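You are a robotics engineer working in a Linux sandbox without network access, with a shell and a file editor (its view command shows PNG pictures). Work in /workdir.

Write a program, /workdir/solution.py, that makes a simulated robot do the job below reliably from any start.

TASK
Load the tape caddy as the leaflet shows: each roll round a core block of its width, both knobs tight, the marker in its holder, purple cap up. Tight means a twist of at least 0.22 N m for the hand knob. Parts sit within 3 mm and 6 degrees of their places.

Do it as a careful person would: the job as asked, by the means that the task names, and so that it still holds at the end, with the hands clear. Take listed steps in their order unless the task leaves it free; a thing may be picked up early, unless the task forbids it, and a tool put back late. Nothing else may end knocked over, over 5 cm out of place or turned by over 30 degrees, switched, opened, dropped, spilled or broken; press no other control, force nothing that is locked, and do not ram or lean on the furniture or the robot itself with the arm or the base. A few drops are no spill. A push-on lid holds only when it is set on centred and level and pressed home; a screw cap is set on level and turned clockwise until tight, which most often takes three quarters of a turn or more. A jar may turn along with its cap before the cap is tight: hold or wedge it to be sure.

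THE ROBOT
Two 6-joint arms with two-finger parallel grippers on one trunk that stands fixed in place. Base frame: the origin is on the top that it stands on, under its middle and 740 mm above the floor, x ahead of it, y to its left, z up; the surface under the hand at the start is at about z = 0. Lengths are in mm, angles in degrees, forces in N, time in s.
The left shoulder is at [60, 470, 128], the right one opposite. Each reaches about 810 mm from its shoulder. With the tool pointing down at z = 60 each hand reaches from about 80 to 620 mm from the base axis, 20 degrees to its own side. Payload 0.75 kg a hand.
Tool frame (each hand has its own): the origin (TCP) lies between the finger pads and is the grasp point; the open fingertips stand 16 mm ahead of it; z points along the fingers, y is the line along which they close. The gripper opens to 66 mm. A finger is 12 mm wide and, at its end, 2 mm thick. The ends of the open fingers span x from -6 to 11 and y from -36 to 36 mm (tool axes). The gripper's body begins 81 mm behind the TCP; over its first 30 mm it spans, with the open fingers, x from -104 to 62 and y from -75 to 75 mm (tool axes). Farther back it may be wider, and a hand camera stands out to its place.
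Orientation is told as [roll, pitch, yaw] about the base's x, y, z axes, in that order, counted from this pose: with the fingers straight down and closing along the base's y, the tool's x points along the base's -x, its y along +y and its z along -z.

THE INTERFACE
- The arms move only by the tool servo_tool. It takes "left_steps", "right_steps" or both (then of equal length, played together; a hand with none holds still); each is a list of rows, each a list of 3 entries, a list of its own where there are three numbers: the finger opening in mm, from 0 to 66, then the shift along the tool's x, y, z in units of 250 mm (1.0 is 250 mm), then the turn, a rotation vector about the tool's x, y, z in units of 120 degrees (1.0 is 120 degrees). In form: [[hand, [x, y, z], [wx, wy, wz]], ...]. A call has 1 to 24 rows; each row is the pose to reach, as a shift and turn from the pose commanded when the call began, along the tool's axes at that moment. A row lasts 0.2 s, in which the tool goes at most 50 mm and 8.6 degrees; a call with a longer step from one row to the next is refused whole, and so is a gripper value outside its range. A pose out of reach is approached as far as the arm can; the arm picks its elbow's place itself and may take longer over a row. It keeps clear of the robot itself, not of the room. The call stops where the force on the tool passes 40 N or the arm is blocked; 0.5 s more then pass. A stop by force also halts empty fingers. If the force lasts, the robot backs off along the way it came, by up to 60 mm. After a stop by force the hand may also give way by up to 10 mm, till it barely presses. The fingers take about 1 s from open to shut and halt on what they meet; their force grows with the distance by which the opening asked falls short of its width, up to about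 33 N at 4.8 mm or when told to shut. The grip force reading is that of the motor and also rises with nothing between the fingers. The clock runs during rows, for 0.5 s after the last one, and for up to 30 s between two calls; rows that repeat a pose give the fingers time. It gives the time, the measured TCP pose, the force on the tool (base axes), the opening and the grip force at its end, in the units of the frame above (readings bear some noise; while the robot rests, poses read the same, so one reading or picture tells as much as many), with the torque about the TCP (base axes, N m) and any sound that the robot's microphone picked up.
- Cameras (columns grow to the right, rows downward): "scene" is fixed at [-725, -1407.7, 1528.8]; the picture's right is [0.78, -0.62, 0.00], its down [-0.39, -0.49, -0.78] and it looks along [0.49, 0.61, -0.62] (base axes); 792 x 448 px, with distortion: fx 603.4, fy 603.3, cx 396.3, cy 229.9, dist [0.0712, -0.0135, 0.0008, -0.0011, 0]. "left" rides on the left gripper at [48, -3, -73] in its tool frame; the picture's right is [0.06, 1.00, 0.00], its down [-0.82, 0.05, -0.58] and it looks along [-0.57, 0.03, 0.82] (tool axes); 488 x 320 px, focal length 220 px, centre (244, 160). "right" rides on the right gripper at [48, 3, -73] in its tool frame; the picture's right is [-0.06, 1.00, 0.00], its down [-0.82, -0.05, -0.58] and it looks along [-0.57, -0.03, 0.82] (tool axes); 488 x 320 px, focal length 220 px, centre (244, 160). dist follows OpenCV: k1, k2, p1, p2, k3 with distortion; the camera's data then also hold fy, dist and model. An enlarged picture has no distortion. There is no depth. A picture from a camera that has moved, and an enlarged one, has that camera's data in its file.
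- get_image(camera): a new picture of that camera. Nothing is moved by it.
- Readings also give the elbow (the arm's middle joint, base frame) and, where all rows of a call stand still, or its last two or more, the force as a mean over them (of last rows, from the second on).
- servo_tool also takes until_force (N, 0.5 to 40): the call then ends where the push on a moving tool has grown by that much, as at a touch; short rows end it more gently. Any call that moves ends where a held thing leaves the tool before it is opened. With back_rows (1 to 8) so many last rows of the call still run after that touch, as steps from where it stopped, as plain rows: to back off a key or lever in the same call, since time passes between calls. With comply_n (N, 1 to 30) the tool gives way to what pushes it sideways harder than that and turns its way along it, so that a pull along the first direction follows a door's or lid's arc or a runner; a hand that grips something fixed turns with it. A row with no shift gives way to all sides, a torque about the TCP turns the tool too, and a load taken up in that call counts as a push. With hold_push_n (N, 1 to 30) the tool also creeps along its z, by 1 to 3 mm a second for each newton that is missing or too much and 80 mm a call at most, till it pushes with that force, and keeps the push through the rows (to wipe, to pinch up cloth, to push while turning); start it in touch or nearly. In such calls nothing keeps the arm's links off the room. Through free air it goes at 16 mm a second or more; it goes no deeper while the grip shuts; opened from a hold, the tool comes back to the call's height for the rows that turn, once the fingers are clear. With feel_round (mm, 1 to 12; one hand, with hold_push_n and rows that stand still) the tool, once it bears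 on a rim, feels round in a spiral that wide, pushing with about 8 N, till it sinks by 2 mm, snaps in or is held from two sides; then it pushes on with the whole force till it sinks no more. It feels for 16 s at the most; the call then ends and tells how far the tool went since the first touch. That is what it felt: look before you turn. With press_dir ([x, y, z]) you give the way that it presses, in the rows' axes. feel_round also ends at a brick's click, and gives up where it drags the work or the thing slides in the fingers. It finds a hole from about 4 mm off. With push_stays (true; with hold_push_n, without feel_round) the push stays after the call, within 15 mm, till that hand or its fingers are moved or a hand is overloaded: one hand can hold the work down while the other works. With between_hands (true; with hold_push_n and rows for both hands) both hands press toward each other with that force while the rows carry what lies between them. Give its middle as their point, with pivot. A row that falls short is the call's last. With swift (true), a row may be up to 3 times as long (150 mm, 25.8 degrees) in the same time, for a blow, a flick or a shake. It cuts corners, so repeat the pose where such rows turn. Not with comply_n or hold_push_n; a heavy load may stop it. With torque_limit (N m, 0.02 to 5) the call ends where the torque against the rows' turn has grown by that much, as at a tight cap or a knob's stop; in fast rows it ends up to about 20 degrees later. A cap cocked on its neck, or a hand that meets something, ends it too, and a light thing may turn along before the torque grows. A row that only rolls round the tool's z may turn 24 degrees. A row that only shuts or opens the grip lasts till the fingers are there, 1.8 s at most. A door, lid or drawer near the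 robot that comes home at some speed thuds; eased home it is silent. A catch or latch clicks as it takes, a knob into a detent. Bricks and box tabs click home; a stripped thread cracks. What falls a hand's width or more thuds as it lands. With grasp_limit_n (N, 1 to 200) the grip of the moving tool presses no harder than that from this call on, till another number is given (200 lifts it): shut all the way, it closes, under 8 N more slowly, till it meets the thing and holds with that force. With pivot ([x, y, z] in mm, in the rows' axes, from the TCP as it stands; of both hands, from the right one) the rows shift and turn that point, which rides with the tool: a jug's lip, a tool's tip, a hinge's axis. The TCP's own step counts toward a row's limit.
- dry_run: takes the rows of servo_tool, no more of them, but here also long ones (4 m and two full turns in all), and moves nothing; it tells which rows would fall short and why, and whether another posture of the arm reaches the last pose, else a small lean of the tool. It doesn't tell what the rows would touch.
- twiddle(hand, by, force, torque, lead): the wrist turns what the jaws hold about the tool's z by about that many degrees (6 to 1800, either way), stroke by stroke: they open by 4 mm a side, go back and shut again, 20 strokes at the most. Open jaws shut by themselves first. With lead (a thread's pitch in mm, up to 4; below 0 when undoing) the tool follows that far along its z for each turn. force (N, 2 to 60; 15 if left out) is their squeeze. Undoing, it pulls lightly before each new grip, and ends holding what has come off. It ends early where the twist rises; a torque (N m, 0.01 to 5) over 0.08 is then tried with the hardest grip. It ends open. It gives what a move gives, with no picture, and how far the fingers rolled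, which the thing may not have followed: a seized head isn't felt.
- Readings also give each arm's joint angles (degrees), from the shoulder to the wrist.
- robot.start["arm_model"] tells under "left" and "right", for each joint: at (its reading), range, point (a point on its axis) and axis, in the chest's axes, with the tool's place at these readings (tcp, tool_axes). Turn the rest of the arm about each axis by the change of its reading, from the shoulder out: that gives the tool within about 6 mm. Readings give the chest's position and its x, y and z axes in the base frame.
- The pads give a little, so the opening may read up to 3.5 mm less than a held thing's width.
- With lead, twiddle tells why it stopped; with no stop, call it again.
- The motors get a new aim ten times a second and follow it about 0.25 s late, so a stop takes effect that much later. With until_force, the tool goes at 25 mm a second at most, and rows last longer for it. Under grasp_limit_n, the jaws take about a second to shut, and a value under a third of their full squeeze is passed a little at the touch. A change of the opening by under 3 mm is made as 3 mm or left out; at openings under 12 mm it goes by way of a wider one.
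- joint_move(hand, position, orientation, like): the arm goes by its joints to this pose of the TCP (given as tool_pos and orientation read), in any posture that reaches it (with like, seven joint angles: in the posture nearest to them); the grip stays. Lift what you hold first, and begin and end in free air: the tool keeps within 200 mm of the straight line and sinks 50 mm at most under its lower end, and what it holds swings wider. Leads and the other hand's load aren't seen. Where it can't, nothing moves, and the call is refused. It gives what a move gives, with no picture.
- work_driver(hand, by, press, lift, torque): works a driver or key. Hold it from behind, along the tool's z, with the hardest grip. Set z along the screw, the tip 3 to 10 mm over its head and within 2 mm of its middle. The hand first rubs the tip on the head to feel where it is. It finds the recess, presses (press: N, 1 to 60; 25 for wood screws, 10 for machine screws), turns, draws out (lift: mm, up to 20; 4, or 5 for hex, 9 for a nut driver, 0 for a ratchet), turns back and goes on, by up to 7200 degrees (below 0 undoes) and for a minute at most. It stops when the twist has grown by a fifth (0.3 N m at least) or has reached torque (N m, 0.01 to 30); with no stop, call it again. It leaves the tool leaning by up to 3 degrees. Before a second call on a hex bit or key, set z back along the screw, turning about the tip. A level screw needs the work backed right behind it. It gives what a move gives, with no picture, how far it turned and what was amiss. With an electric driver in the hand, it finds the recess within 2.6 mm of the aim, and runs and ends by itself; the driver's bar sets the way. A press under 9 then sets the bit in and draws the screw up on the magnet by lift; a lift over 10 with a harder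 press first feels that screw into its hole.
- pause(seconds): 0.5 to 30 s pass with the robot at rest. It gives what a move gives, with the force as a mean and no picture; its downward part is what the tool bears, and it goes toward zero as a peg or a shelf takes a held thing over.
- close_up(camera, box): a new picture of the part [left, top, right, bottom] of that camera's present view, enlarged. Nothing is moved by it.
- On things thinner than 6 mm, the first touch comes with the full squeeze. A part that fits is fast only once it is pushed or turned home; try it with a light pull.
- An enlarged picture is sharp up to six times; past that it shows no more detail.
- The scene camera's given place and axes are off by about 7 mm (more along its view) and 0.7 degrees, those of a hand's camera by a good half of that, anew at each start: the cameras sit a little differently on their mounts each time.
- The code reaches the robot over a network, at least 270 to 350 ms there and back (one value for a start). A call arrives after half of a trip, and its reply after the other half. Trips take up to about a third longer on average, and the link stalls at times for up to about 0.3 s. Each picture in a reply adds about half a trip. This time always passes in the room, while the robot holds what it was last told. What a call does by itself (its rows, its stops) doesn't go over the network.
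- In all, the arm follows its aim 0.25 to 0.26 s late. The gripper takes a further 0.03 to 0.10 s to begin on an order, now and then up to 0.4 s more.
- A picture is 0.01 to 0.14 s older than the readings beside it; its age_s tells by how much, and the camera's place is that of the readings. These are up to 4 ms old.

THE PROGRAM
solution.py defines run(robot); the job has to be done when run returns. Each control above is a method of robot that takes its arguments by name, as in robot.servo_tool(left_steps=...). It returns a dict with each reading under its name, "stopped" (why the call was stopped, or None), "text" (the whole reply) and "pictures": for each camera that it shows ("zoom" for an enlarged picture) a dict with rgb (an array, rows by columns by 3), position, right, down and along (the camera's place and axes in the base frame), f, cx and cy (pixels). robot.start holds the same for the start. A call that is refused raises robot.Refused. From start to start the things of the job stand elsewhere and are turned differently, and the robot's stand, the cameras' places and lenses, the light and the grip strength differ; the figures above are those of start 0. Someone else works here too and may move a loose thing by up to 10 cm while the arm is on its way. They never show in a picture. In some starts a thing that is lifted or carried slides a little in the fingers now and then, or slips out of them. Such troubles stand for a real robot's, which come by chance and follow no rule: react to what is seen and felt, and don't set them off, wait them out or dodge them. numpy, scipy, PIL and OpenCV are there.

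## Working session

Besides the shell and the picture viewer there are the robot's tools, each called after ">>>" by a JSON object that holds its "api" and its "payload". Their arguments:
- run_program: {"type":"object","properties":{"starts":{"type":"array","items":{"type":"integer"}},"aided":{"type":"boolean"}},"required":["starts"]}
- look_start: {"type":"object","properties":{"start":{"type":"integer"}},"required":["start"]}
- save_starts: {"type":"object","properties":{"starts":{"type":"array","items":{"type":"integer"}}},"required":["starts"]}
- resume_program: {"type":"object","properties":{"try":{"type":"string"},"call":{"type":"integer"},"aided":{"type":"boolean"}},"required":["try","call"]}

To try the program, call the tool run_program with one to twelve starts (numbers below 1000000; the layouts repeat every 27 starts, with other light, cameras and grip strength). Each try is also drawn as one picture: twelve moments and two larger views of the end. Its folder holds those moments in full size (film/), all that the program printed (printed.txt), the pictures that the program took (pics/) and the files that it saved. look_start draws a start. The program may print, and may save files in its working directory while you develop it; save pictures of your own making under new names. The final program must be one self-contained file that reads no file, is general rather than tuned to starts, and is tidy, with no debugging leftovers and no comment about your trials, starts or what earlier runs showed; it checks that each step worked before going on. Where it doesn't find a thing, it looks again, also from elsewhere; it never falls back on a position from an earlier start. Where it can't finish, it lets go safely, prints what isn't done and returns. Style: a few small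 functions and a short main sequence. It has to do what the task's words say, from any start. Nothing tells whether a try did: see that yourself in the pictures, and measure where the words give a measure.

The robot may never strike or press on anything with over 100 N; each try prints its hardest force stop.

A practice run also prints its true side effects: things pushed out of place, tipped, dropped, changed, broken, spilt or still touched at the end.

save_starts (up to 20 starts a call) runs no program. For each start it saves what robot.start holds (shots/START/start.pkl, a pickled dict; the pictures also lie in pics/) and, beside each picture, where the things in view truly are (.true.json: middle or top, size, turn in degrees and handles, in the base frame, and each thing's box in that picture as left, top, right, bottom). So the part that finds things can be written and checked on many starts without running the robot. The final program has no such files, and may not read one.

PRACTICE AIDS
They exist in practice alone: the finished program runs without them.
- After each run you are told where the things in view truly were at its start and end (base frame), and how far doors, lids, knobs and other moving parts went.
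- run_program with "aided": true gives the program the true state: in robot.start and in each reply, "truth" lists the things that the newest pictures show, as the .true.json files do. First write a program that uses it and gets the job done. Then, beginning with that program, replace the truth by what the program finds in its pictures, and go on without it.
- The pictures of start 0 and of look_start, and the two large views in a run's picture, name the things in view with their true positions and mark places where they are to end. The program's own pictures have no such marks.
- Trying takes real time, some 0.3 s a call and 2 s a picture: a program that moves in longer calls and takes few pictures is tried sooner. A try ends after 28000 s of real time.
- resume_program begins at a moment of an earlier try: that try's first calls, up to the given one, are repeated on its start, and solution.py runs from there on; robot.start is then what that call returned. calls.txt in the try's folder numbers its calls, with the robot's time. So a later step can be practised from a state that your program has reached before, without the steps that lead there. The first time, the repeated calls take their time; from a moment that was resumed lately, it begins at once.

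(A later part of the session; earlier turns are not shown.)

```bash
cd /workdir && cat src/h_handle.py
```

```text
# ---------------------------------------------------------------- handling

# How each kind of part is held: width between the fingers, depth of the fingertips, lean of the hand.
GRASPS = {THICK: (34, 20, 20), THIN: (34, 15, 20), YOKE: (32, 10, 15), KNOB: (32, 14, 0), MARKER: (19, 24, 15),
          **{shape: (shape.radius - 38, 17, 26 if shape is GREEN else 20) for shape in ROLLS}}
GRIP_PLAY = np.array([4, 3, 4, 1.5 * DEG, 5 * DEG, 3 * DEG])
RESTS = (pose(), pose(pitch=90), pose(roll=90), pose(pitch=180))  # each is a quarter turn from the one before
PER_REST = 3000  # what each further quarter turn counts against a hold
SPOTS = ((205, 0), (195, 50), (195, -50), (175, 0), (190, 100), (190, -100))


def spins(shape):
    return [pose(yaw=yaw) for yaw in np.arange(22.5 if shape is KNOB else 0, 360, shape.period or 15)]


def holds(shape, arm, passing):
    """Poses of the tool in a part's frame: those for loading it, or any at all. A roll is taken by its wall."""
    width, bite, lean = GRASPS[shape]
    along = {YOKE: -38, KNOB: 0}.get(shape, PAD_X)
    aside = -arm.side * (shape.radius - width / 2) if shape in ROLLS else 0
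    pads, leans = [pose(along, aside, shape.top - bite / 2)], [lean]
    if passing:
        leans = np.arange(-180, 180, 7.5) if shape is KNOB else np.arange(-60, 61, 7.5)
        if shape.either_way_up:
            pads.append(pose(along, shape.outline[:, 1].max() - bite / 2, shape.top / 2, roll=-90))
    return [spin @ pad @ pose(pitch=-lean) @ DOWN @ pose(z=bite / 2 - 16) for spin, pad, lean in product(spins(shape), pads, leans)]


def width_in(shape, hold):
    return shape.top if abs(hold[2, 1]) > 0.7 else GRASPS[shape][0]


def resting(shape, hold, margin):
    """The first of the RESTS that leaves the hand clear of the table: its number and the tool's pose for it."""
    for number, turn in enumerate(RESTS):
        lying = max((turn @ spin for spin in spins(shape)), key=lambda T: -(T @ hold)[2, 2])
        tool = raised(lying, -apply(lying, shape.cloud)[:, 2].min() if number else 0) @ hold
        if apply(tool, HAND_CORNERS)[:, 2].min() > margin:
            break
    return number, tool


def weighed(scene, arm, part, hold, passing):
    """What speaks against a hold, and the hold drawn back till the fingertips clear the table."""
    tool, gap = part.pose @ hold, width_in(part.shape, hold) + 20
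    if tool[2, 2] > -0.45 or np.linalg.norm(arm.to_wrist(tool @ pose(z=-40))) > SPAN - 20:
        return np.inf, hold
    tips = apply(tool, [(PAD_X + x, y, 16) for x, y in rectangle(6, gap / 2)])
    back = max(0, 1.5 - scene.lowest(tips)) / -tool[2, 2]
    hold, tool = hold @ pose(z=-back), tool @ pose(z=-back)
    way = (tool, tool @ pose(z=-85), raised(tool, 100 if passing else 190))
    if back > 7 or scene.lowest(apply(tool, HAND_CORNERS)) < 8 or not all(map(arm.at_ease, way)):
        return np.inf, hold
    room = scene.clearance(arm, [tool, tool @ pose(z=-30)], gap, part)
    number, put_down = resting(part.shape, hold, 10)
    tilts = tilt_of(tool @ DOWN) ** 2 + tilt_of(put_down @ DOWN) ** 2
    twist = abs(wrapped(yaw_of(tool @ DOWN) - arm.bearing(tool)))
    cost = PER_REST * number + 500 * arm.tries_near(tool) + tilts / 10 + twist + 10 * back - 25 * min(room, 8)
    return (cost if room > 1 and arm.tries_near(tool) < 2 else np.inf), hold


def best_hold(scene, arms, part, passing):
    """The arm and the hold that are best for the part as it lies, or None twice."""
    options = [(*weighed(scene, arm, part, hold, passing), arm) for arm in arms for hold in holds(part.shape, arm, passing)]
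    options = sorted((option for option in options if option[0] < np.inf), key=lambda option: option[0])
    margins = (8, 0) if passing else (8,)  # toward the shoulder, whose mount stands in the hand's way
    for margin, (_, hold, arm) in product(margins, options):
        scene.rest(scene.partner(arm))
        tool = part.pose @ hold
        nearer = pose(*-margin * pose(yaw=arm.bearing(tool))[:3, 0]) @ tool
        if arm.reaches(nearer) and arm.reaches(tool @ pose(z=-40)):
            return arm, hold
    return None, None


def turns_further(scene, part, number):
    """Could a part that lies in the rest of this number be taken so as to put it down in a better one?"""
    return any(weighed(scene, arm, part, hold, True)[0] < PER_REST * (number - 0.5)
               for arm in scene.arms for hold in holds(part.shape, arm, True))


def gripping(arm):
    return abs(arm.gap() - width_in(arm.held.shape, inv(arm.grip))) < 6


def fit_for_loading(shape, grip):
    """Is the part still deep enough in the fingers, and a knob in line with the wrist that is to turn it?"""
    depth = shape.top - apply(inv(grip), [PAD_X, 0, 16])[2]
    return depth > 0.4 * GRASPS[shape][1] and (shape is not KNOB or tilt_of(grip @ DOWN) < 7)


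def regard(scene, arm):
    """Measure how the part lies in the hand; gives the picture."""
    view, part = arm.look(), arm.held
    slips = [pose(*(way * axis)) for way in (-3, 3) for axis in np.eye(3)] + [pose(pitch=-7), pose(pitch=7)]
    motions = [view.tool @ slip @ inv(view.tool) for slip in slips] + [pose(z=-slide) for slide in range(7, 24, 4)]
    for _ in range(4):
        match = best_fit(part, [view], scene.others(part), GRIP_PLAY, motions, axes=view.tool[:3, :3])
        if match > 0.78:
            break
    note("regard", part.shape.name, match, twist_to(arm.grip, inv(view.tool) @ part.pose) / spread(1, 1, 1, 1), arm.gap())  #DBG
    show(view, [part], "regard")  #DBG
    if match < 0.62 or not gripping(arm):
        raise Trouble(f"the {part.shape.name} does not lie in the hand as it should")
    arm.grip = inv(view.tool) @ part.pose
    if not (arm.passing or fit_for_loading(part.shape, arm.grip)):
        arm.passing = True
        raise Trouble(f"the {part.shape.name} has slid in the fingers")
    return view


def approach(scene, arms, part, passing):
    """Bring an open hand over the part, watching that it stays put; gives the arm and its hold, or None twice."""
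    for needed in (0.55, 0.45, 0.4, 0.4):
        arm, hold = best_hold(scene, arms, part, passing)
        if arm is None and part.shape.either_way_up and tilt_of(part.pose) > 60:
            part.pose = part.pose @ pose(z=part.shape.top, roll=180)  # let its other face count as its top
            arm, hold = best_hold(scene, arms, part, passing)
        if arm is None:
            return None, None
        note("pick", arm.name, part.shape.name, (part.pose @ hold)[:3, 3], yaw_of(part.pose @ hold @ DOWN), tilt_of(part.pose @ hold @ DOWN), resting(part.shape, hold, 10)[0])  #DBG
        arm.asked_gap = OPEN
        scene.travel(arm, part.pose @ hold @ pose(z=-85))
        if scene.confirm(arm, part, needed):
            width = width_in(part.shape, hold)
            roomy = scene.clearance(arm, [part.pose @ hold], width + 20, part) > 5
            arm.asked_gap = min(width + (20 if roomy else 12), OPEN)
            arm.move(part.pose @ hold @ pose(z=-36), step=20)
            if scene.confirm(arm, part, needed):
                return arm, hold
    raise Trouble(f"the {part.shape.name} could not be made out")


def pick(scene, arms, part, passing):
    """Take the part up with one of the arms; False if none has a hold on it."""
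    arm, hold = approach(scene, arms, part, passing)
    if arm is None:
        return False
    tool = part.pose @ hold
    if arm.feel(tool @ pose(z=-9), within=4) > 9 or arm.feel(tool) > 6:
        arm.tried.append(tool)
        raise Trouble(f"the fingers did not get down to the {part.shape.name}")
    arm.jaws(0)
    note("gap", arm.gap(), arm.read("grip_force"))  #DBG
    arm.held, arm.grip, arm.passing = part, inv(arm.tool()) @ part.pose, passing
    if not gripping(arm):
        raise Trouble(f"the fingers missed the {part.shape.name}")
    arm.lift(95 if part.shape is MARKER else 35)
    regard(scene, arm)
    return True


def tool_for(arm, place, heading):
    """The tool's pose that brings the held part to place, with the hand turned about to heading."""
    turn, period = wrapped(heading - yaw_of(place @ inv(arm.grip) @ DOWN)), arm.held.shape.period
    return place @ pose(yaw=turn - wrapped(turn, period) if period else turn) @ inv(arm.grip)


def release(arm, by):
    arm.held = None
    arm.jaws(arm.gap() + by)
    arm.lift(25)


def set_down(scene, arm):
    """Put the held part, as upright as the hold allows, on a free spot of the table that both arms reach."""
    part = arm.held
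    scene.rest(scene.partner(arm))
    number, tool = resting(part.shape, inv(arm.grip), 0)
    headings = np.array([0, 50, -50, 100, -100, 150]) - 90 * arm.side - yaw_of(tool @ DOWN)
    goals = filter(arm.at_ease, (pose(x, y, 0, heading) @ tool for heading in headings for x, y in SPOTS))
    leeway = 12
    for goal in sorted(goals, key=lambda goal: 5 * arm.tries_near(goal) - min(scene.clearance(arm, [goal], OPEN), 25)):
        if not arm.reaches(goal) or number and not turns_further(scene, Part(part.shape, goal @ arm.grip), number):
            continue
        note("set_down", arm.name, goal[:3, 3], yaw_of(goal @ DOWN), tilt_of(goal @ DOWN), tilt_of(goal @ arm.grip))  #DBG
        scene.travel(arm, raised(goal, 60))
        arm.move(raised(goal, 25), step=15)
        short = arm.feel(raised(goal, -3), within=4.5)
        if short < leeway:
            part.pose = nudged(goal, twist_to(goal, arm.tool()) * [1, 1, 0, 0, 0, 1]) @ arm.grip
            arm.tried += [goal] if number else []
            release(arm, 16)
            return
        leeway = min(short + 4, 32)  # as early a touch on the next spot means that the part hangs low
    raise Trouble(f"there is no free spot for the {part.shape.name}")


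def fetch(scene, arm, part):
    """Get the part into this arm's hand, by way of the table if the arm can't take it as it lies."""
    for _ in range(5):
        for hand in scene.arms:
            if hand.held and hand.passing:
                set_down(scene, hand)
        if arm.held or pick(scene, [arm], part, False):
            return
        if not pick(scene, scene.arms, part, True):
            break
    raise Trouble(f"no hold was found on the {part.shape.name}")


def line_up(scene, arm, spot, heading, entry):
    """Bring the held part to rest at the height entry over its spot on the caddy; gives the tool's pose on that spot."""
    part = arm.held
    hover = raised(spot, entry + 22 if part.shape is MARKER else max(entry + 22, STUD_TOP + 20 - spot[2, 3]))
    aside = pose(70 if part.shape in ROLLS else -35 if part.shape in (KNOB, MARKER) else -60)  # to see past the part
    scene.rest(scene.partner(arm))
    scene.travel(arm, tool_for(arm, scene.caddy.pose @ aside @ hover, heading))
    caddy = scene.caddy_in(regard(scene, arm))
    if caddy is None:
        scene.search_caddy(scene.partner(arm))
        raise Trouble("the caddy was not where it had been")
    arm.move(tool_for(arm, caddy @ hover, heading), step=25)
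    snap(scene, "before settle")  #DBG
    for _ in range(3):
        arm.settle(tool_for(arm, caddy @ raised(spot, entry), heading))
        regard(scene, arm)
        note("off", twist_to(part.pose, caddy @ raised(spot, entry))[:3])  #DBG
        if np.linalg.norm(twist_to(part.pose, caddy @ raised(spot, entry))[:2]) < 1.3:
            break
    snap(scene, "settled")  #DBG
    return tool_for(arm, caddy @ spot, heading)


def sits_at(part, place):
    T, period = inv(place) @ part.pose, part.shape.period
    turn = wrapped(yaw_of(T), period) if period else 0
    return np.hypot(*T[:2, 3]) < 3 and abs(T[2, 3]) < 6 and tilt_of(T) < 4 and abs(turn) < 5


def seated(scene, arm, part, spot):
    """Look at a part that has been let go, if need be from several sides, and tell whether it sits on its spot."""
    views = [arm.look()]
    for turn in (0, 50, None):
        caddy = scene.caddy_in(views[-1])
        place = (scene.caddy.pose if caddy is None else caddy) @ spot
        part.pose = place
        match = fit(part, views, scene.parts, spread(2, 5, 2, 5))
        miss = twist_to(place, part.pose)
        show(views[-1], [part, scene.caddy], "placed")  #DBG
        note("placed", part.shape.name, match, miss / spread(1, 1, 1, 1))  #DBG
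        if match > 0.6 and sits_at(part, place):
            play = [1, 1, 0, 0, 0, 0] if part.shape in ROLLS else [0, 0, 0, 0, 0, 1]
            part.pose = nudged(scene.caddy.pose @ spot, miss * play)
            return True
        if turn is not None:
            views.append(scene.look_at(arm, place, turn))
    return False


def insert(scene, arm, part, spot, aim):
    """Lower a part onto its rod or studs, round its block or into its holder."""
    if sits_at(part, scene.caddy.pose @ spot) and seated(scene, arm, part, spot):
        return
    fetch(scene, arm, part)
    if part.shape is MARKER:
        heading, mouth = arm.bearing(scene.caddy.pose @ spot), HOLDER_TOP
    else:
        heading = yaw_of(scene.caddy.pose) - 90 * arm.side
        mouth = spot[2, 3] + part.shape.top if part.shape in ROLLS else STUD_TOP
    goal = line_up(scene, arm, aim @ spot, heading, mouth + 7 - spot[2, 3])
    palm_room = goal[2, 3] + 81 / -goal[2, 2] - STUD_TOP
    early = max(-3, 4 - palm_room) if part.shape in (THICK, THIN) else -3
    if arm.feel(raised(goal, early), within=4.5) > 10:
        arm.look()  #DBG
        raise Trouble(f"the {part.shape.name} did not go down")
    snap(scene, "lowered")  #DBG
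    release(arm, 7)
    arm.move(raised(arm.tool(), max(STUD_TOP + 40 - arm.tool()[2, 3], 20)), step=25)
    if not seated(scene, arm, part, spot):
        raise Trouble(f"the {part.shape.name} does not sit in its place")


# ---------------------------------------------------------------- the knobs

TWIST = 0.3       # N m
KNOB_HOLD = 24.5  # height of the hand over the knob's foot


def holds_fast(arm):
    """Try the held part with a light pull."""
    height = arm.tool()[2, 3]
    for step in range(1, 10):
        arm.rise(4)
        note("  pull", arm.tool()[2, 3] - height, arm.read("ft_force"))  #DBG
        if arm.read("ft_force")[2] < -9:
            arm.rise(-4 * step)
            return True
        if arm.tool()[2, 3] > height + 8:
            break
    return False


def start_thread(scene, arm, knob, spot):
    """Set the held knob on its stud and give it a first turn under a light push."""
    heading = arm.bearing(scene.caddy.pose @ spot) + 145
    spot = pose(*spot[:2, 3], STUD_TOP, heading + 22.5 - yaw_of(scene.caddy.pose))
    arm.move(raised(line_up(scene, arm, spot, heading, 6), -6), step=3)
    for _ in range(5):
        note("  press", knob.pose[2, 3], arm.read("ft_force"))  #DBG
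        if arm.read("ft_force")[2] < 7:
            arm.rise(-4)
    height, track = knob.pose[2, 3], []  #DBG
    for _ in range(3):
        arm.roll(101, 10, torque_limit=TWIST)
        track.append(knob.pose[:3, 3])  #DBG
    wander = np.linalg.norm((track - np.mean(track, axis=0))[:, :2], axis=1).max()  #DBG
    note("thread", height - knob.pose[2, 3], wander, np.ravel(track - (scene.caddy.pose @ spot)[:3, 3]))  #DBG
    if not holds_fast(arm):
        arm.roll(-((heading + 22 - yaw_of(arm.tool() @ DOWN)) % 360), 16)
        raise Trouble("the knob's thread did not take")


def regrip(arm, knob):
    """Let go of the knob, wind the wrist back by whole lobes, look at the knob and take it again."""
    arm.held = None
    arm.jaws(58)
    back = 45 * round((135 - wrapped(yaw_of(arm.tool() @ DOWN) - arm.bearing(knob.pose))) / 45)
    arm.rise(20)
    arm.roll(-back, abs(back) // 22 + 1)
    arm.rise(-20)
    heading, view = yaw_of(arm.tool() @ DOWN), arm.look()
    knob.pose = pose(*knob.pose[:3, 3], heading + 22.5)
    turns = [knob.pose @ pose(yaw=yaw) @ inv(knob.pose) for yaw in (-15, 15)]
    match = best_fit(knob, [view], [], spread(1.5, 3, 0.1, 8), turns)
    show(view, [knob], "knob")  #DBG
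    note("knob", match, knob.pose[:3, 3], (inv(view.tool) @ knob.pose)[:3, 3])  #DBG
    if match < 0.6:
        raise Trouble("the knob is not on its stud")
    hold = pose(*knob.pose[:2, 3], knob.pose[2, 3] + KNOB_HOLD, heading + wrapped(yaw_of(knob.pose) + 22.5 - heading, 45)) @ DOWN
    if (np.abs(twist_to(arm.tool(), hold)) > spread(2.5, 3.5, 3, 10)).any():
        arm.settle(hold, within=1.3)
    arm.jaws(0)


def fasten(scene, arm, knob, spot, aim):
    """Screw a knob down until it stands on the yoke and twice withstands the twist."""
    if arm.held or np.linalg.norm((inv(scene.caddy.pose @ spot) @ knob.pose)[:3, 3] / [5, 5, 12]) > 1:
        fetch(scene, arm, knob)
        start_thread(scene, arm, knob, aim @ spot)
    else:
        over = pose(*knob.pose[:3, 3], arm.bearing(knob.pose) + 135) @ DOWN
        arm.asked_gap = OPEN
        scene.travel(arm, raised(over, 60))
        arm.settle(raised(over, KNOB_HOLD), within=2)
    for _ in range(14):
        regrip(arm, knob)
        snap(scene, "regripped")  #DBG
        tight = arm.roll(225, 24, torque_limit=TWIST) and arm.roll(24, 12, torque_limit=TWIST)
        if tight and knob.pose[2, 3] < YOKE_TOP + 3.5:
            note("tight", knob.pose[2, 3], [t["centre"] for t in arm.link.robot.log[-1][2].get("truth", []) if "knob" in t["name"]])  #DBG
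            release(arm, 24)
            drag = twist_to(scene.caddy.pose @ spot, knob.pose) * [1, 1, 0, 0, 0, 0]
            scene.move_caddy(nudged(scene.caddy.pose, 0.7 * drag))
            knob.pose = pose(*(scene.caddy.pose @ spot)[:3, 3], yaw_of(arm.tool() @ DOWN) + 22.5)
            return
    raise Trouble("the knob did not get tight")
```

```bash
cd /workdir && cat src/i_job.py
```

```text
# ---------------------------------------------------------------- the job

LEFT_ROD, RIGHT_ROD = (ROD_X, ROD_Y), (ROD_X, -ROD_Y)
# The leaflet's steps: the part, its place on the caddy and its height over the plate.
LEAFLET = ((THICK, LEFT_ROD, 0), (THIN, RIGHT_ROD, 0), (BLUE, LEFT_ROD, 0), (GREEN, RIGHT_ROD, 0),
           (THICK, LEFT_ROD, 50), (THICK, RIGHT_ROD, 25), (RED, LEFT_ROD, 50), (ORANGE, RIGHT_ROD, 25),
           (THIN, RIGHT_ROD, 75), (YELLOW, RIGHT_ROD, 75), (YOKE, (ROD_X, 0), SHOULDER_TOP - PLATE_TOP),
           (KNOB, LEFT_ROD, YOKE_TOP - PLATE_TOP), (KNOB, RIGHT_ROD, YOKE_TOP - PLATE_TOP), (MARKER, (HOLDER_X, 0), 0))
# Where the aim is put at each attempt, from the measured place.
AIMS = ((0, 0), (0, 0), (0, 0), (1.3, 0), (-1.3, 0), (0, 0), (0, 1.3), (0, -1.3), (0, 0))


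def recover(scene, part):
    """Get the hand clear after a mishap, and find the part again unless it is still well held."""
    arm = min(scene.arms, key=lambda arm: (not arm.held, np.linalg.norm(twist_to(arm.tool(), part.pose)[:3])))
    if arm.held and gripping(arm):
        arm.lift(25)
        try:
            regard(scene, arm)
            return
        except Trouble:
            set_down(scene, arm)
    else:
        release(arm, 12)
    scene.search(arm, part)


def load(scene, shape, point, height):
    """Carry out one step of the leaflet, trying again where something goes wrong."""
    arm = scene.left if point[1] > 0 else scene.right
    loose = [part for part in scene.parts if part.shape is shape and part not in scene.loaded]
    part = min(loose, key=lambda part: arm.side * part.pose[0, 3])
    scene.left.tried, scene.right.tried = [], []
    for attempt, aim in enumerate(AIMS):
        try:
            if attempt:
                recover(scene, part)
            (fasten if shape is KNOB else insert)(scene, arm, part, pose(*point, PLATE_TOP + height, 90), pose(*aim))
            scene.loaded.append(part)
            return
        except Trouble as trouble:
            print(f"Trying again: {trouble}")
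            note("TROUBLE", trouble)  #DBG
            snap(scene, "trouble")  #DBG
    raise Trouble(f"the {shape.name} could not be put in its place")


def withdraw(scene):
    """Put down what is still held and take both hands clear."""
    for arm in sorted(scene.arms, key=lambda arm: not arm.held):
        try:
            if arm.held:
                set_down(scene, arm)
            elif arm.gap() < OPEN - 20:
                release(arm, 12)
            scene.rest(arm)
        except Trouble as trouble:
            print(f"The {arm.name} hand is not clear: {trouble}")


def run(robot):
    scene = Scene(robot)
    try:
        scene.survey()
        for step in LEAFLET:
            snap(scene, f"step {len(scene.loaded)}")  #DBG
            load(scene, *step)
        print("The caddy is loaded.")
    except Trouble as trouble:
        left = ", ".join(shape.name for shape, _, _ in LEAFLET[len(scene.loaded):])
        print(f"Not finished: {trouble}. Not in place: {left}.")
        note("GAVE UP", trouble)  #DBG
    withdraw(scene)
```

```bash
cd /workdir && cat src/d_search.py src/e_arm.py
```

```text
# ---------------------------------------------------------------- finding things

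def likeness(colours, reference):
    """1 for the reference's tint, falling to 0 for other tints, whatever the brightness."""
    tint = [np.asarray(c) / (np.max(c, axis=-1, keepdims=True) + 1) for c in (colours, reference)]
    return np.exp(-((tint[0] - tint[1]) ** 2).sum(-1) / 0.25 ** 2)


def face_points(shape):
    """Points on the top face of a shape."""
    rim = trace(shape.outline, shape.top)[0]
    rim = rim[::max(1, len(rim) // 24)]
    return rim * [0.9, 0.9, 1] if shape in ROLLS else rim * [0.7, 0.7, 1]


def plan_maps(views, grid, colour, cell, others=()):
    """Over a grid of points: edge strength in eight directions, and likeness to a colour."""
    maps, count = np.zeros((9,) + grid.shape[:2], np.float32), np.full(grid.shape[:2], 0.5, np.float32)
    for view in views:
        near = np.abs(grid[..., :2] - view.camera[:2, 3]).max(2) < 1.3 * view.camera[2, 3] + 30
        if min(near.any(0).sum(), near.any(1).sum()) < 4:
            continue
        box = tuple(slice(index.min(), index.max() + 1) for index in np.nonzero(near))
        coarse = grid[box][::2, ::2]
        seen = view.shows(coarse.reshape(-1, 3), others).reshape(coarse.shape[:2])
        seen = cv2.resize(seen.astype(np.uint8), grid[box].shape[1::-1], interpolation=cv2.INTER_NEAREST) > 0
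        plan = cv2.GaussianBlur(view.sample(view.project(grid[box])[0]), (0, 0), 0.8)
        dx, dy = (slope[seen].T for slope in np.gradient(plan, axis=(0, 1)))
        slopes = np.array([((dx * np.cos(a) + dy * np.sin(a)) ** 2).sum(0) for a in np.arange(8) * np.pi / 8])
        slopes /= np.maximum(slopes.max(0), (0.02 * cell * (plan[seen].mean(1) + 40)) ** 2)
        maps[:, box[0], box[1]][:, seen] += np.vstack([slopes - np.roll(slopes, 4, axis=0), likeness(plan[seen], colour)])
        count[box] += seen
    return maps / count


def direction_of(steps):
    """The plan map for edges that run along these steps."""
    return np.round(np.arctan2(steps[:, 0], -steps[:, 1]) / np.pi * 8).astype(int) % 8


def candidates(views, shape, area, level, count):
    """The likeliest poses of a shape within area (x and y from, to), where level(points) is the surface's height."""
    cell, radius = 4.0 if shape.radius > 100 else 2.0, shape.radius
    pad = int(radius / cell) + 2
    axes = [np.arange(low - pad * cell, high + pad * cell, cell) for low, high in (area[:2], area[2:])]
    grid = np.stack(np.meshgrid(*axes, [0.0], indexing="ij"), -1)[:, :, 0]
    grid[..., 2] = level(grid) + shape.top
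    maps, grid = plan_maps(views, grid, shape.colour, cell), grid[pad:-pad, pad:-pad]
    on_top, face = np.flatnonzero(np.abs(shape.points[:, 2] - shape.top) < 1.5), face_points(shape)
    on_top, size = on_top[::max(1, len(on_top) // 70)], grid.shape[:2]
    best, best_yaw = np.full(size, -9.0), np.zeros(size)
    for yaw in np.arange(0, shape.period or 1, 1.5 * cell / radius / DEG) - shape.period / 2:
        T, score = pose(yaw=yaw), np.zeros(size, np.float32)
        directions = direction_of(apply(T, shape.steps[on_top]))
        for layers, points, weight in ((directions, shape.points[on_top], 1.0), ([8] * len(face), face, 0.6)):
            for layer, (i, j) in zip(layers, np.round(apply(T, points)[:, :2] / cell).astype(int) + pad):
                score += maps[layer, i:i + size[0], j:j + size[1]] * np.float32(weight / len(points))
        best_yaw[score > best] = yaw
        best = np.maximum(best, score)
    found = []
    for _ in range(count):
        at = np.unravel_index(best.argmax(), size)
        found.append(pose(*grid[at][:2], grid[at][2] - shape.top, best_yaw[at]))
        best[np.linalg.norm(grid[..., :2] - grid[at][:2], axis=2) < 20] = -9
    return found


def attitudes(shape):
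    """The ways in which a shape may be turned, a few mm apart at its rim."""
    step = max(8.0, 7 / np.hypot(shape.radius, shape.top / 2) / DEG)
    count = int(4 * np.pi / (step * DEG) ** 2)
    return [pose(yaw=137.5 * k, pitch=np.arccos(1 - 2 * k / count) / DEG) @ pose(yaw=spin)
            for k in range(count // 2 + 5 if shape.either_way_up else count) for spin in np.arange(0, shape.period or 1, step)]


def template(shape, T):
    """What shows of a shape at T from above: points, and for each the plan map that tells of it."""
    eye = apply(inv(T), [0, 0, 400])
    points, steps = shape.edges(eye, True)
    steps = steps @ T[:3, :3].T
    seen = np.abs(steps[:, 2]) < np.linalg.norm(steps[:, :2], axis=1)
    for hull in shape.hulls:
        seen &= ~behind(points, eye, hull + [0, 0, 0, 0.7])
    seen = np.flatnonzero(seen)[np.linspace(0, seen.sum() - 1, 45).astype(int)]
    face = face_points(shape)[::3]
    return apply(T, np.vstack([points[seen], face])), np.r_[direction_of(steps[seen]), [8] * len(face)]


def tumbled_candidates(views, shape, area, others, count):
    """The likeliest poses of a shape that may lie anyhow within area, on the table or on top of other things."""
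    cell, storeys = np.array([4.0, 4.0, 8.0]), 18
    pad = int(np.hypot(shape.radius, shape.top / 2) / cell[0]) + 2
    axes = [np.arange(low - pad * cell[0], high + pad * cell[0], cell[0]) for low, high in (area[:2], area[2:])]
    grid = np.stack(np.meshgrid(*axes, np.arange(storeys + pad + 1) * cell[2], indexing="ij"), -1)
    maps = np.stack([plan_maps(views, grid[:, :, k], shape.colour, cell[0], others) for k in range(grid.shape[2])], 1)
    grid, turns = np.moveaxis(grid[pad:-pad, pad:-pad, :storeys], 2, 0), []
    best, best_turn = np.full(grid.shape[:3], -99, np.float32), np.zeros(grid.shape[:3], int)
    for T in attitudes(shape):
        T = T @ pose(z=-shape.top / 2)
        T = raised(T, -apply(T, shape.cloud)[:, 2].min())
        points, layers = template(shape, T)
        score = np.zeros_like(best)
        for layer, (i, j, k) in zip(layers, np.maximum(np.round(points / cell).astype(int) + [pad, pad, 0], 0)):
            score += maps[layer, k:k + storeys, i:i + best.shape[1], j:j + best.shape[2]]
        best_turn[score > best] = len(turns)
        best = np.maximum(best, score)
        turns.append(T)
    found = []
    for _ in range(count):
        at = np.unravel_index(best.argmax(), best.shape)
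        found.append(pose(*grid[at]) @ turns[best_turn[at]])
        note("   cand", grid[at], best[at] / len(points))  #DBG
        best[np.linalg.norm((grid - grid[at]) / cell, axis=3) < 2.1] = -99
    return found


def colour_at(views, points, others):
    """The median colour at these points, or None where no view shows them."""
    colours = [view.sample(view.project(points)[0][None])[0][view.shows(points, others)] for view in views]
    return np.median(np.vstack(colours), axis=0) if sum(map(len, colours)) >= 6 else None


def knob_pose(views, T, others):
    """T, or T with the knob turned over: the middle of its top is red, that of its underside brass."""
    def redness(where):
        colour = colour_at(views, apply(where, at_height(circle(6), KNOB.top)), others + [Part(KNOB, where)])
        note("  redness", colour)  #DBG
        return 0 if colour is None else likeness(colour, KNOB.colour) - likeness(colour, BRASS)

    return max(T, T @ pose(z=KNOB.top + HUB_HEIGHT, roll=180), key=redness)


def rating(part, views, others, tumbled=False):
    """Fit a part to the views, sliding it level unless tumbled, and tell how well its edges and colour agree."""
    prior, trust = (spread(6, 6, 8, 8), 0.93) if tumbled else (spread(6, 0.3, 0.05, 10), 1)
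    match = trust * fit(part, views, others, prior, (7, 4, 2.5, 1.5, 1))
    colour = colour_at(views, apply(part.pose, face_points(part.shape)), others)
    return 0.0 if colour is None else match * likeness(colour, part.shape.colour) ** 0.25


def best_fit(part, views, others, prior, motions, **options):
    """Fit the part from where it is, or from where one of the motions takes it if that matches clearly better."""
    tries = [Part(part.shape, motion @ part.pose) for motion in [np.eye(4), *motions]]
    matches = [fit(probe, views, others, prior, handicap=4 * (probe is not tries[0]), **options) for probe in tries]
    best = np.argmax([match - 0.005 * tilt_of(inv(part.pose) @ probe.pose) for match, probe in zip(matches, tries)])
    part.pose = tries[best].pose
    return matches[best]

# ---------------------------------------------------------------- the arms

OPEN = 66.0
SPAN, HAND_LENGTH = 606.0, 200.0  # from the shoulder to the wrist at full stretch, and on to the TCP
ELBOW_LIMIT = 515.0               # in y; the wall on the left is not far beyond
JOINTS = [0, 1, 3, 4, 5, 6]
FRICTION = np.array([0, -1.5, -0.5, 0, 0.25, 0]) * DEG  # motion lost in each joint between sinking and rising
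OFFSETS, SAG, MOUNT = slice(0, 6), slice(6, 8), slice(8, 14)
ERROR_SPREAD = np.r_[np.full(6, 2 * DEG), 0.5 * DEG, 0.5 * DEG, spread(3, 3, 0.4, 0.4)]


class Link:
    """The robot's controls, with the latest readings kept."""

    def __init__(self, robot):
        self.robot, self.state = robot, robot.start

    def call(self, control, **arguments):
        try:
            reply = getattr(self.robot, control)(**arguments)
        except self.robot.Refused as refusal:
            raise Trouble(f"{control} was refused: {refusal}") from refusal
        if "left_tool_pos" in reply:
            self.state = reply
        return reply


class Arm:
    def __init__(self, link, name):
        self.link, self.name = link, name
        self.side = 1 if name == "left" else -1
        self.model = link.robot.start["arm_model"][name]
        self.chest = np.array(link.robot.start["chest position"])
        self.shoulder = self.chest + self.model["point"][1]
        self.errors = np.zeros(14)  # joint offsets, sag of shoulder and elbow, camera mount
        self.doubt = 6.0            # how far the fingers may be from where the camera expects them
        self.asked_gap = OPEN
        self.held, self.grip = None, None  # the part in the hand and its pose in the tool frame
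        self.passing = False               # it is held only to be put down again
        self.tried = []                    # poses of the tool that are better not used again

    def read(self, key):
        return self.link.state[f"{self.name}_{key}"]

    def joints(self):
        return np.array(self.read("joint angles"))[JOINTS]

    def gap(self):
        return self.read("finger_gap")

    def read_tool(self):
        return pose(*self.read("tool_pos"), *self.read("orientation")[::-1]) @ DOWN

    def chain(self, joints):
        """A point on each joint's axis, the axes and the tool's pose at these joint angles."""
        T, points, axes = pose(*self.chest), [], []
        for j, angle in zip(JOINTS, joints):
            point, axis = np.array(self.model["point"][j]), np.array(self.model["axis"][j])
            points.append(apply(T, point))
            axes.append(T[:3, :3] @ axis)
            T = T @ turn_about(point, axis, (angle - self.model["at"][j]) * DEG)
        tool = pose(*self.model["tcp"])
        tool[:3, :3] = np.array(self.model["tool_axes"]).T
        return np.array(points), np.array(axes), T @ tool

    def error_angles(self, points, axes):
        """How each joint's true angle depends on the offsets and the sag."""
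        table = np.eye(6, 8)
        for k, j in enumerate((1, 2)):
            table[j, 6 + k] = np.cross(points[4] - points[j], [0, 0, -1]) @ axes[j] / 500
        return table

    def bend(self, joints):
        """The motion that takes a pose as read to the true one."""
        points, axes, _ = self.chain(joints)
        T = np.eye(4)
        for point, axis, angle in zip(points, axes, self.error_angles(points, axes) @ self.errors[:8]):
            T = T @ turn_about(point, axis, angle)
        return T

    def tool(self):
        return self.bend(self.joints()) @ self.read_tool()

    def bearing(self, T):
        return np.arctan2(*(T[:3, 3] - self.shoulder)[1::-1]) / DEG

    def to_wrist(self, T):
        return apply(T, [0, 0, -HAND_LENGTH]) - self.shoulder

    def drawn_in(self, T):
        """T, moved level toward the shoulder if it would stretch the arm."""
        line = self.to_wrist(T)
        excess = max(0, 1 - np.sqrt(max(0, (SPAN - 4) ** 2 - line[2] ** 2)) / np.hypot(*line[:2]))
        return nudged(T, np.r_[-excess * line[:2], 0, 0, 0, 0])

    def at_ease(self, T):
        """With the tool at T, is the wrist bent downward and the elbow off the wall?"""
        line = self.to_wrist(T)
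        across = np.cross([0, 0, 1], line) / np.hypot(*line[:2])
        elbow = Rotation.from_rotvec(-across * np.arccos(min(np.linalg.norm(line) / SPAN, 1))).apply(line)
        elbow *= SPAN / 2 / np.linalg.norm(line)
        return np.cross(across, line - elbow) @ T[:3, 2] > 0.1 * SPAN and self.shoulder[1] + elbow[1] < ELBOW_LIMIT

    def look(self):
        return View(self, self.link.call("get_image", camera=self.name)["pictures"][self.name])

    def rates(self, joints):
        """The tool's twist for a turn of each joint by one radian."""
        points, axes, tool = self.chain(joints)
        return np.vstack([np.cross(axes, tool[:3, 3] - points).T, axes.T])

    def rows(self, poses):
        """The rows that lead through these true poses."""
        joints, read, rows, turn = self.joints(), self.read_tool(), [], np.zeros(3)
        remainder, scale = inv(self.chain(joints)[2]) @ read, spread(1, 1, 0.3, 0.3)
        for T in poses:
            miss = twist_to(self.bend(joints) @ self.chain(joints)[2] @ remainder, self.drawn_in(T)) / scale
            rates = self.rates(joints) / scale[:, None]
            joints = joints + np.linalg.solve(rates.T @ rates + 200 * np.eye(6), rates.T @ miss) / DEG
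            aim = self.drawn_in(inv(self.bend(joints)) @ T)
            shift, shortest = twist_to(np.eye(4), inv(read) @ aim).reshape(2, 3)
            turn = shortest if shortest @ turn > -1 else shortest * (1 - 2 * np.pi / np.linalg.norm(shortest))
            rows.append([self.asked_gap, (shift / 250).round(6).tolist(), (turn / DEG / 120).round(6).tolist()])
        return {f"{self.name}_steps": rows}

    def command(self, control, **arguments):
        reply = self.link.call(control, **arguments)
        if self.held:
            self.held.pose = self.tool() @ self.grip
        if reply["stopped"]: note("stopped", self.name, reply["stopped"][:110].replace("the force on the tool changed by as much as was asked; the commanded pose now lies","TOUCH"), self.tool()[:3, 3], self.read("ft_force"))  #DBG
        return reply

    def follow(self, poses, **options):
        """Gives why the arm was stopped on its way through the poses, or None."""
        return self.command("servo_tool", **self.rows(poses), **options)["stopped"]

    def jaws(self, gap):
        self.asked_gap = float(np.clip(gap, 0, OPEN))
        self.follow([self.tool()] * 2)

    def roll(self, angle, rows, **options):
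        """Turn the hand about its own axis, clockwise as it looks; True if the torque limit ended the turn."""
        steps = [[self.asked_gap, [0, 0, 0], [0, 0, angle * (k + 1) / rows / 120]] for k in range(rows)]
        return "torque" in (self.command("servo_tool", **{f"{self.name}_steps": steps}, **options)["stopped"] or "")

    def path(self, start, goal, step=40.0, turn=7.6):
        """Poses on the straight way to goal; the wrist turns the way round that its joint allows."""
        first, last = (wrapped(yaw_of(T @ DOWN) + 40 * self.side) for T in (start, goal))
        rest = twist_to(start, nudged(goal, np.r_[0, 0, 0, 0, 0, (first - last) * DEG]))
        angle = np.hypot(last - first, np.linalg.norm(rest[3:]) / DEG)
        count = int(max(np.linalg.norm(rest[:3]) / step, angle / turn)) + 1
        return [nudged(nudged(start, t * rest), np.r_[0, 0, 0, 0, 0, t * (last - first) * DEG])
                for t in np.arange(1, count + 1) / count]

    def glide(self, poses):
        if stopped := self.follow(poses):
            raise Trouble(f"the {self.name} arm was stopped: {stopped}")

    def move(self, goal, step=40.0):
        while len(poses := self.path(self.tool(), goal, step)) > 23:
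            self.glide(poses[:20])
            if np.linalg.norm(twist_to(self.tool(), self.drawn_in(poses[19])) / spread(60, 60, 20, 20)) > 1:
                raise Trouble(f"the {self.name} arm fell short")
        self.glide(poses + poses[-1:])

    def rise(self, height):
        self.move(raised(self.tool(), height), step=5)

    def lift(self, height):
        """Rise straight out of a tight place: each joint first takes up its friction, then all start together."""
        start, slack = self.tool(), self.rates(self.joints()) @ FRICTION
        self.glide([nudged(T, slack) for T in [start] + self.path(start, raised(start, height), 10)])

    def feel(self, goal, within=1.5):
        """Go slowly down to goal, but not on past a second touch; gives how far above it the hand then is."""
        touches = 0
        for _ in range(4):
            start = self.tool()
            step = max(4.0, np.linalg.norm(twist_to(start, goal)[:3]) / 22)
            stopped = self.follow(self.path(start, goal, step), until_force=11 + 4 * touches)
            touches += bool(stopped) or self.read("ft_force")[2] > 7
            short = self.tool()[2, 3] - goal[2, 3]
            note("feel", twist_to(self.tool(), goal) / spread(1, 1, 1, 1), self.read("ft_force"))  #DBG
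            if touches == 2 or short < within + 3 * touches:
                break
        if self.read("ft_force")[2] > 7:
            self.rise(5)
        return short

    def settle(self, goal, within=0.7, tries=8):
        """Come to goal with every joint moving as it will on the way down, so that friction is taken up."""
        rates = self.rates(self.joints())
        sinking = np.linalg.lstsq(rates, [0, 0, -1, 0, 0, 0], rcond=None)[0] / DEG
        back = -rates @ (np.where(sinking < -0.02, -1, 1) * [0.6, 2.2, 1.8, 1.0, 1.3, 1.0] * DEG)
        back[2] = max(back[2], 18)
        for attempt in range(tries):
            error = twist_to(self.tool(), goal if attempt else raised(goal, 14))
            if attempt > 1: note("  settle", error / spread(1, 1, 1, 1))  #DBG
            if attempt > 1 and (np.abs(error) < spread(within, 2.5, 0.6, 0.5 * within + 0.1)).all():
                break
            aim = nudged(self.tool(), error * (1 if attempt < 3 else 0.7))
            way = self.path(self.tool(), nudged(aim, back * 0.7))
            self.glide(way + [nudged(aim, back * k) for k in (1, 1, 0.7, 0.4, 0.2, 0, 0)])

    def tries_near(self, goal):
        return sum(np.linalg.norm(twist_to(goal, T) / spread(15, 15, 12, 12)) < 1 for T in self.tried)

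    def reaches(self, goal):
        if np.linalg.norm(self.to_wrist(goal)) > SPAN - 20:
            return False
        rows = self.rows(self.path(self.tool(), goal, 100, 20))
        return "fall short" not in self.link.call("dry_run", **rows)["text"]
```

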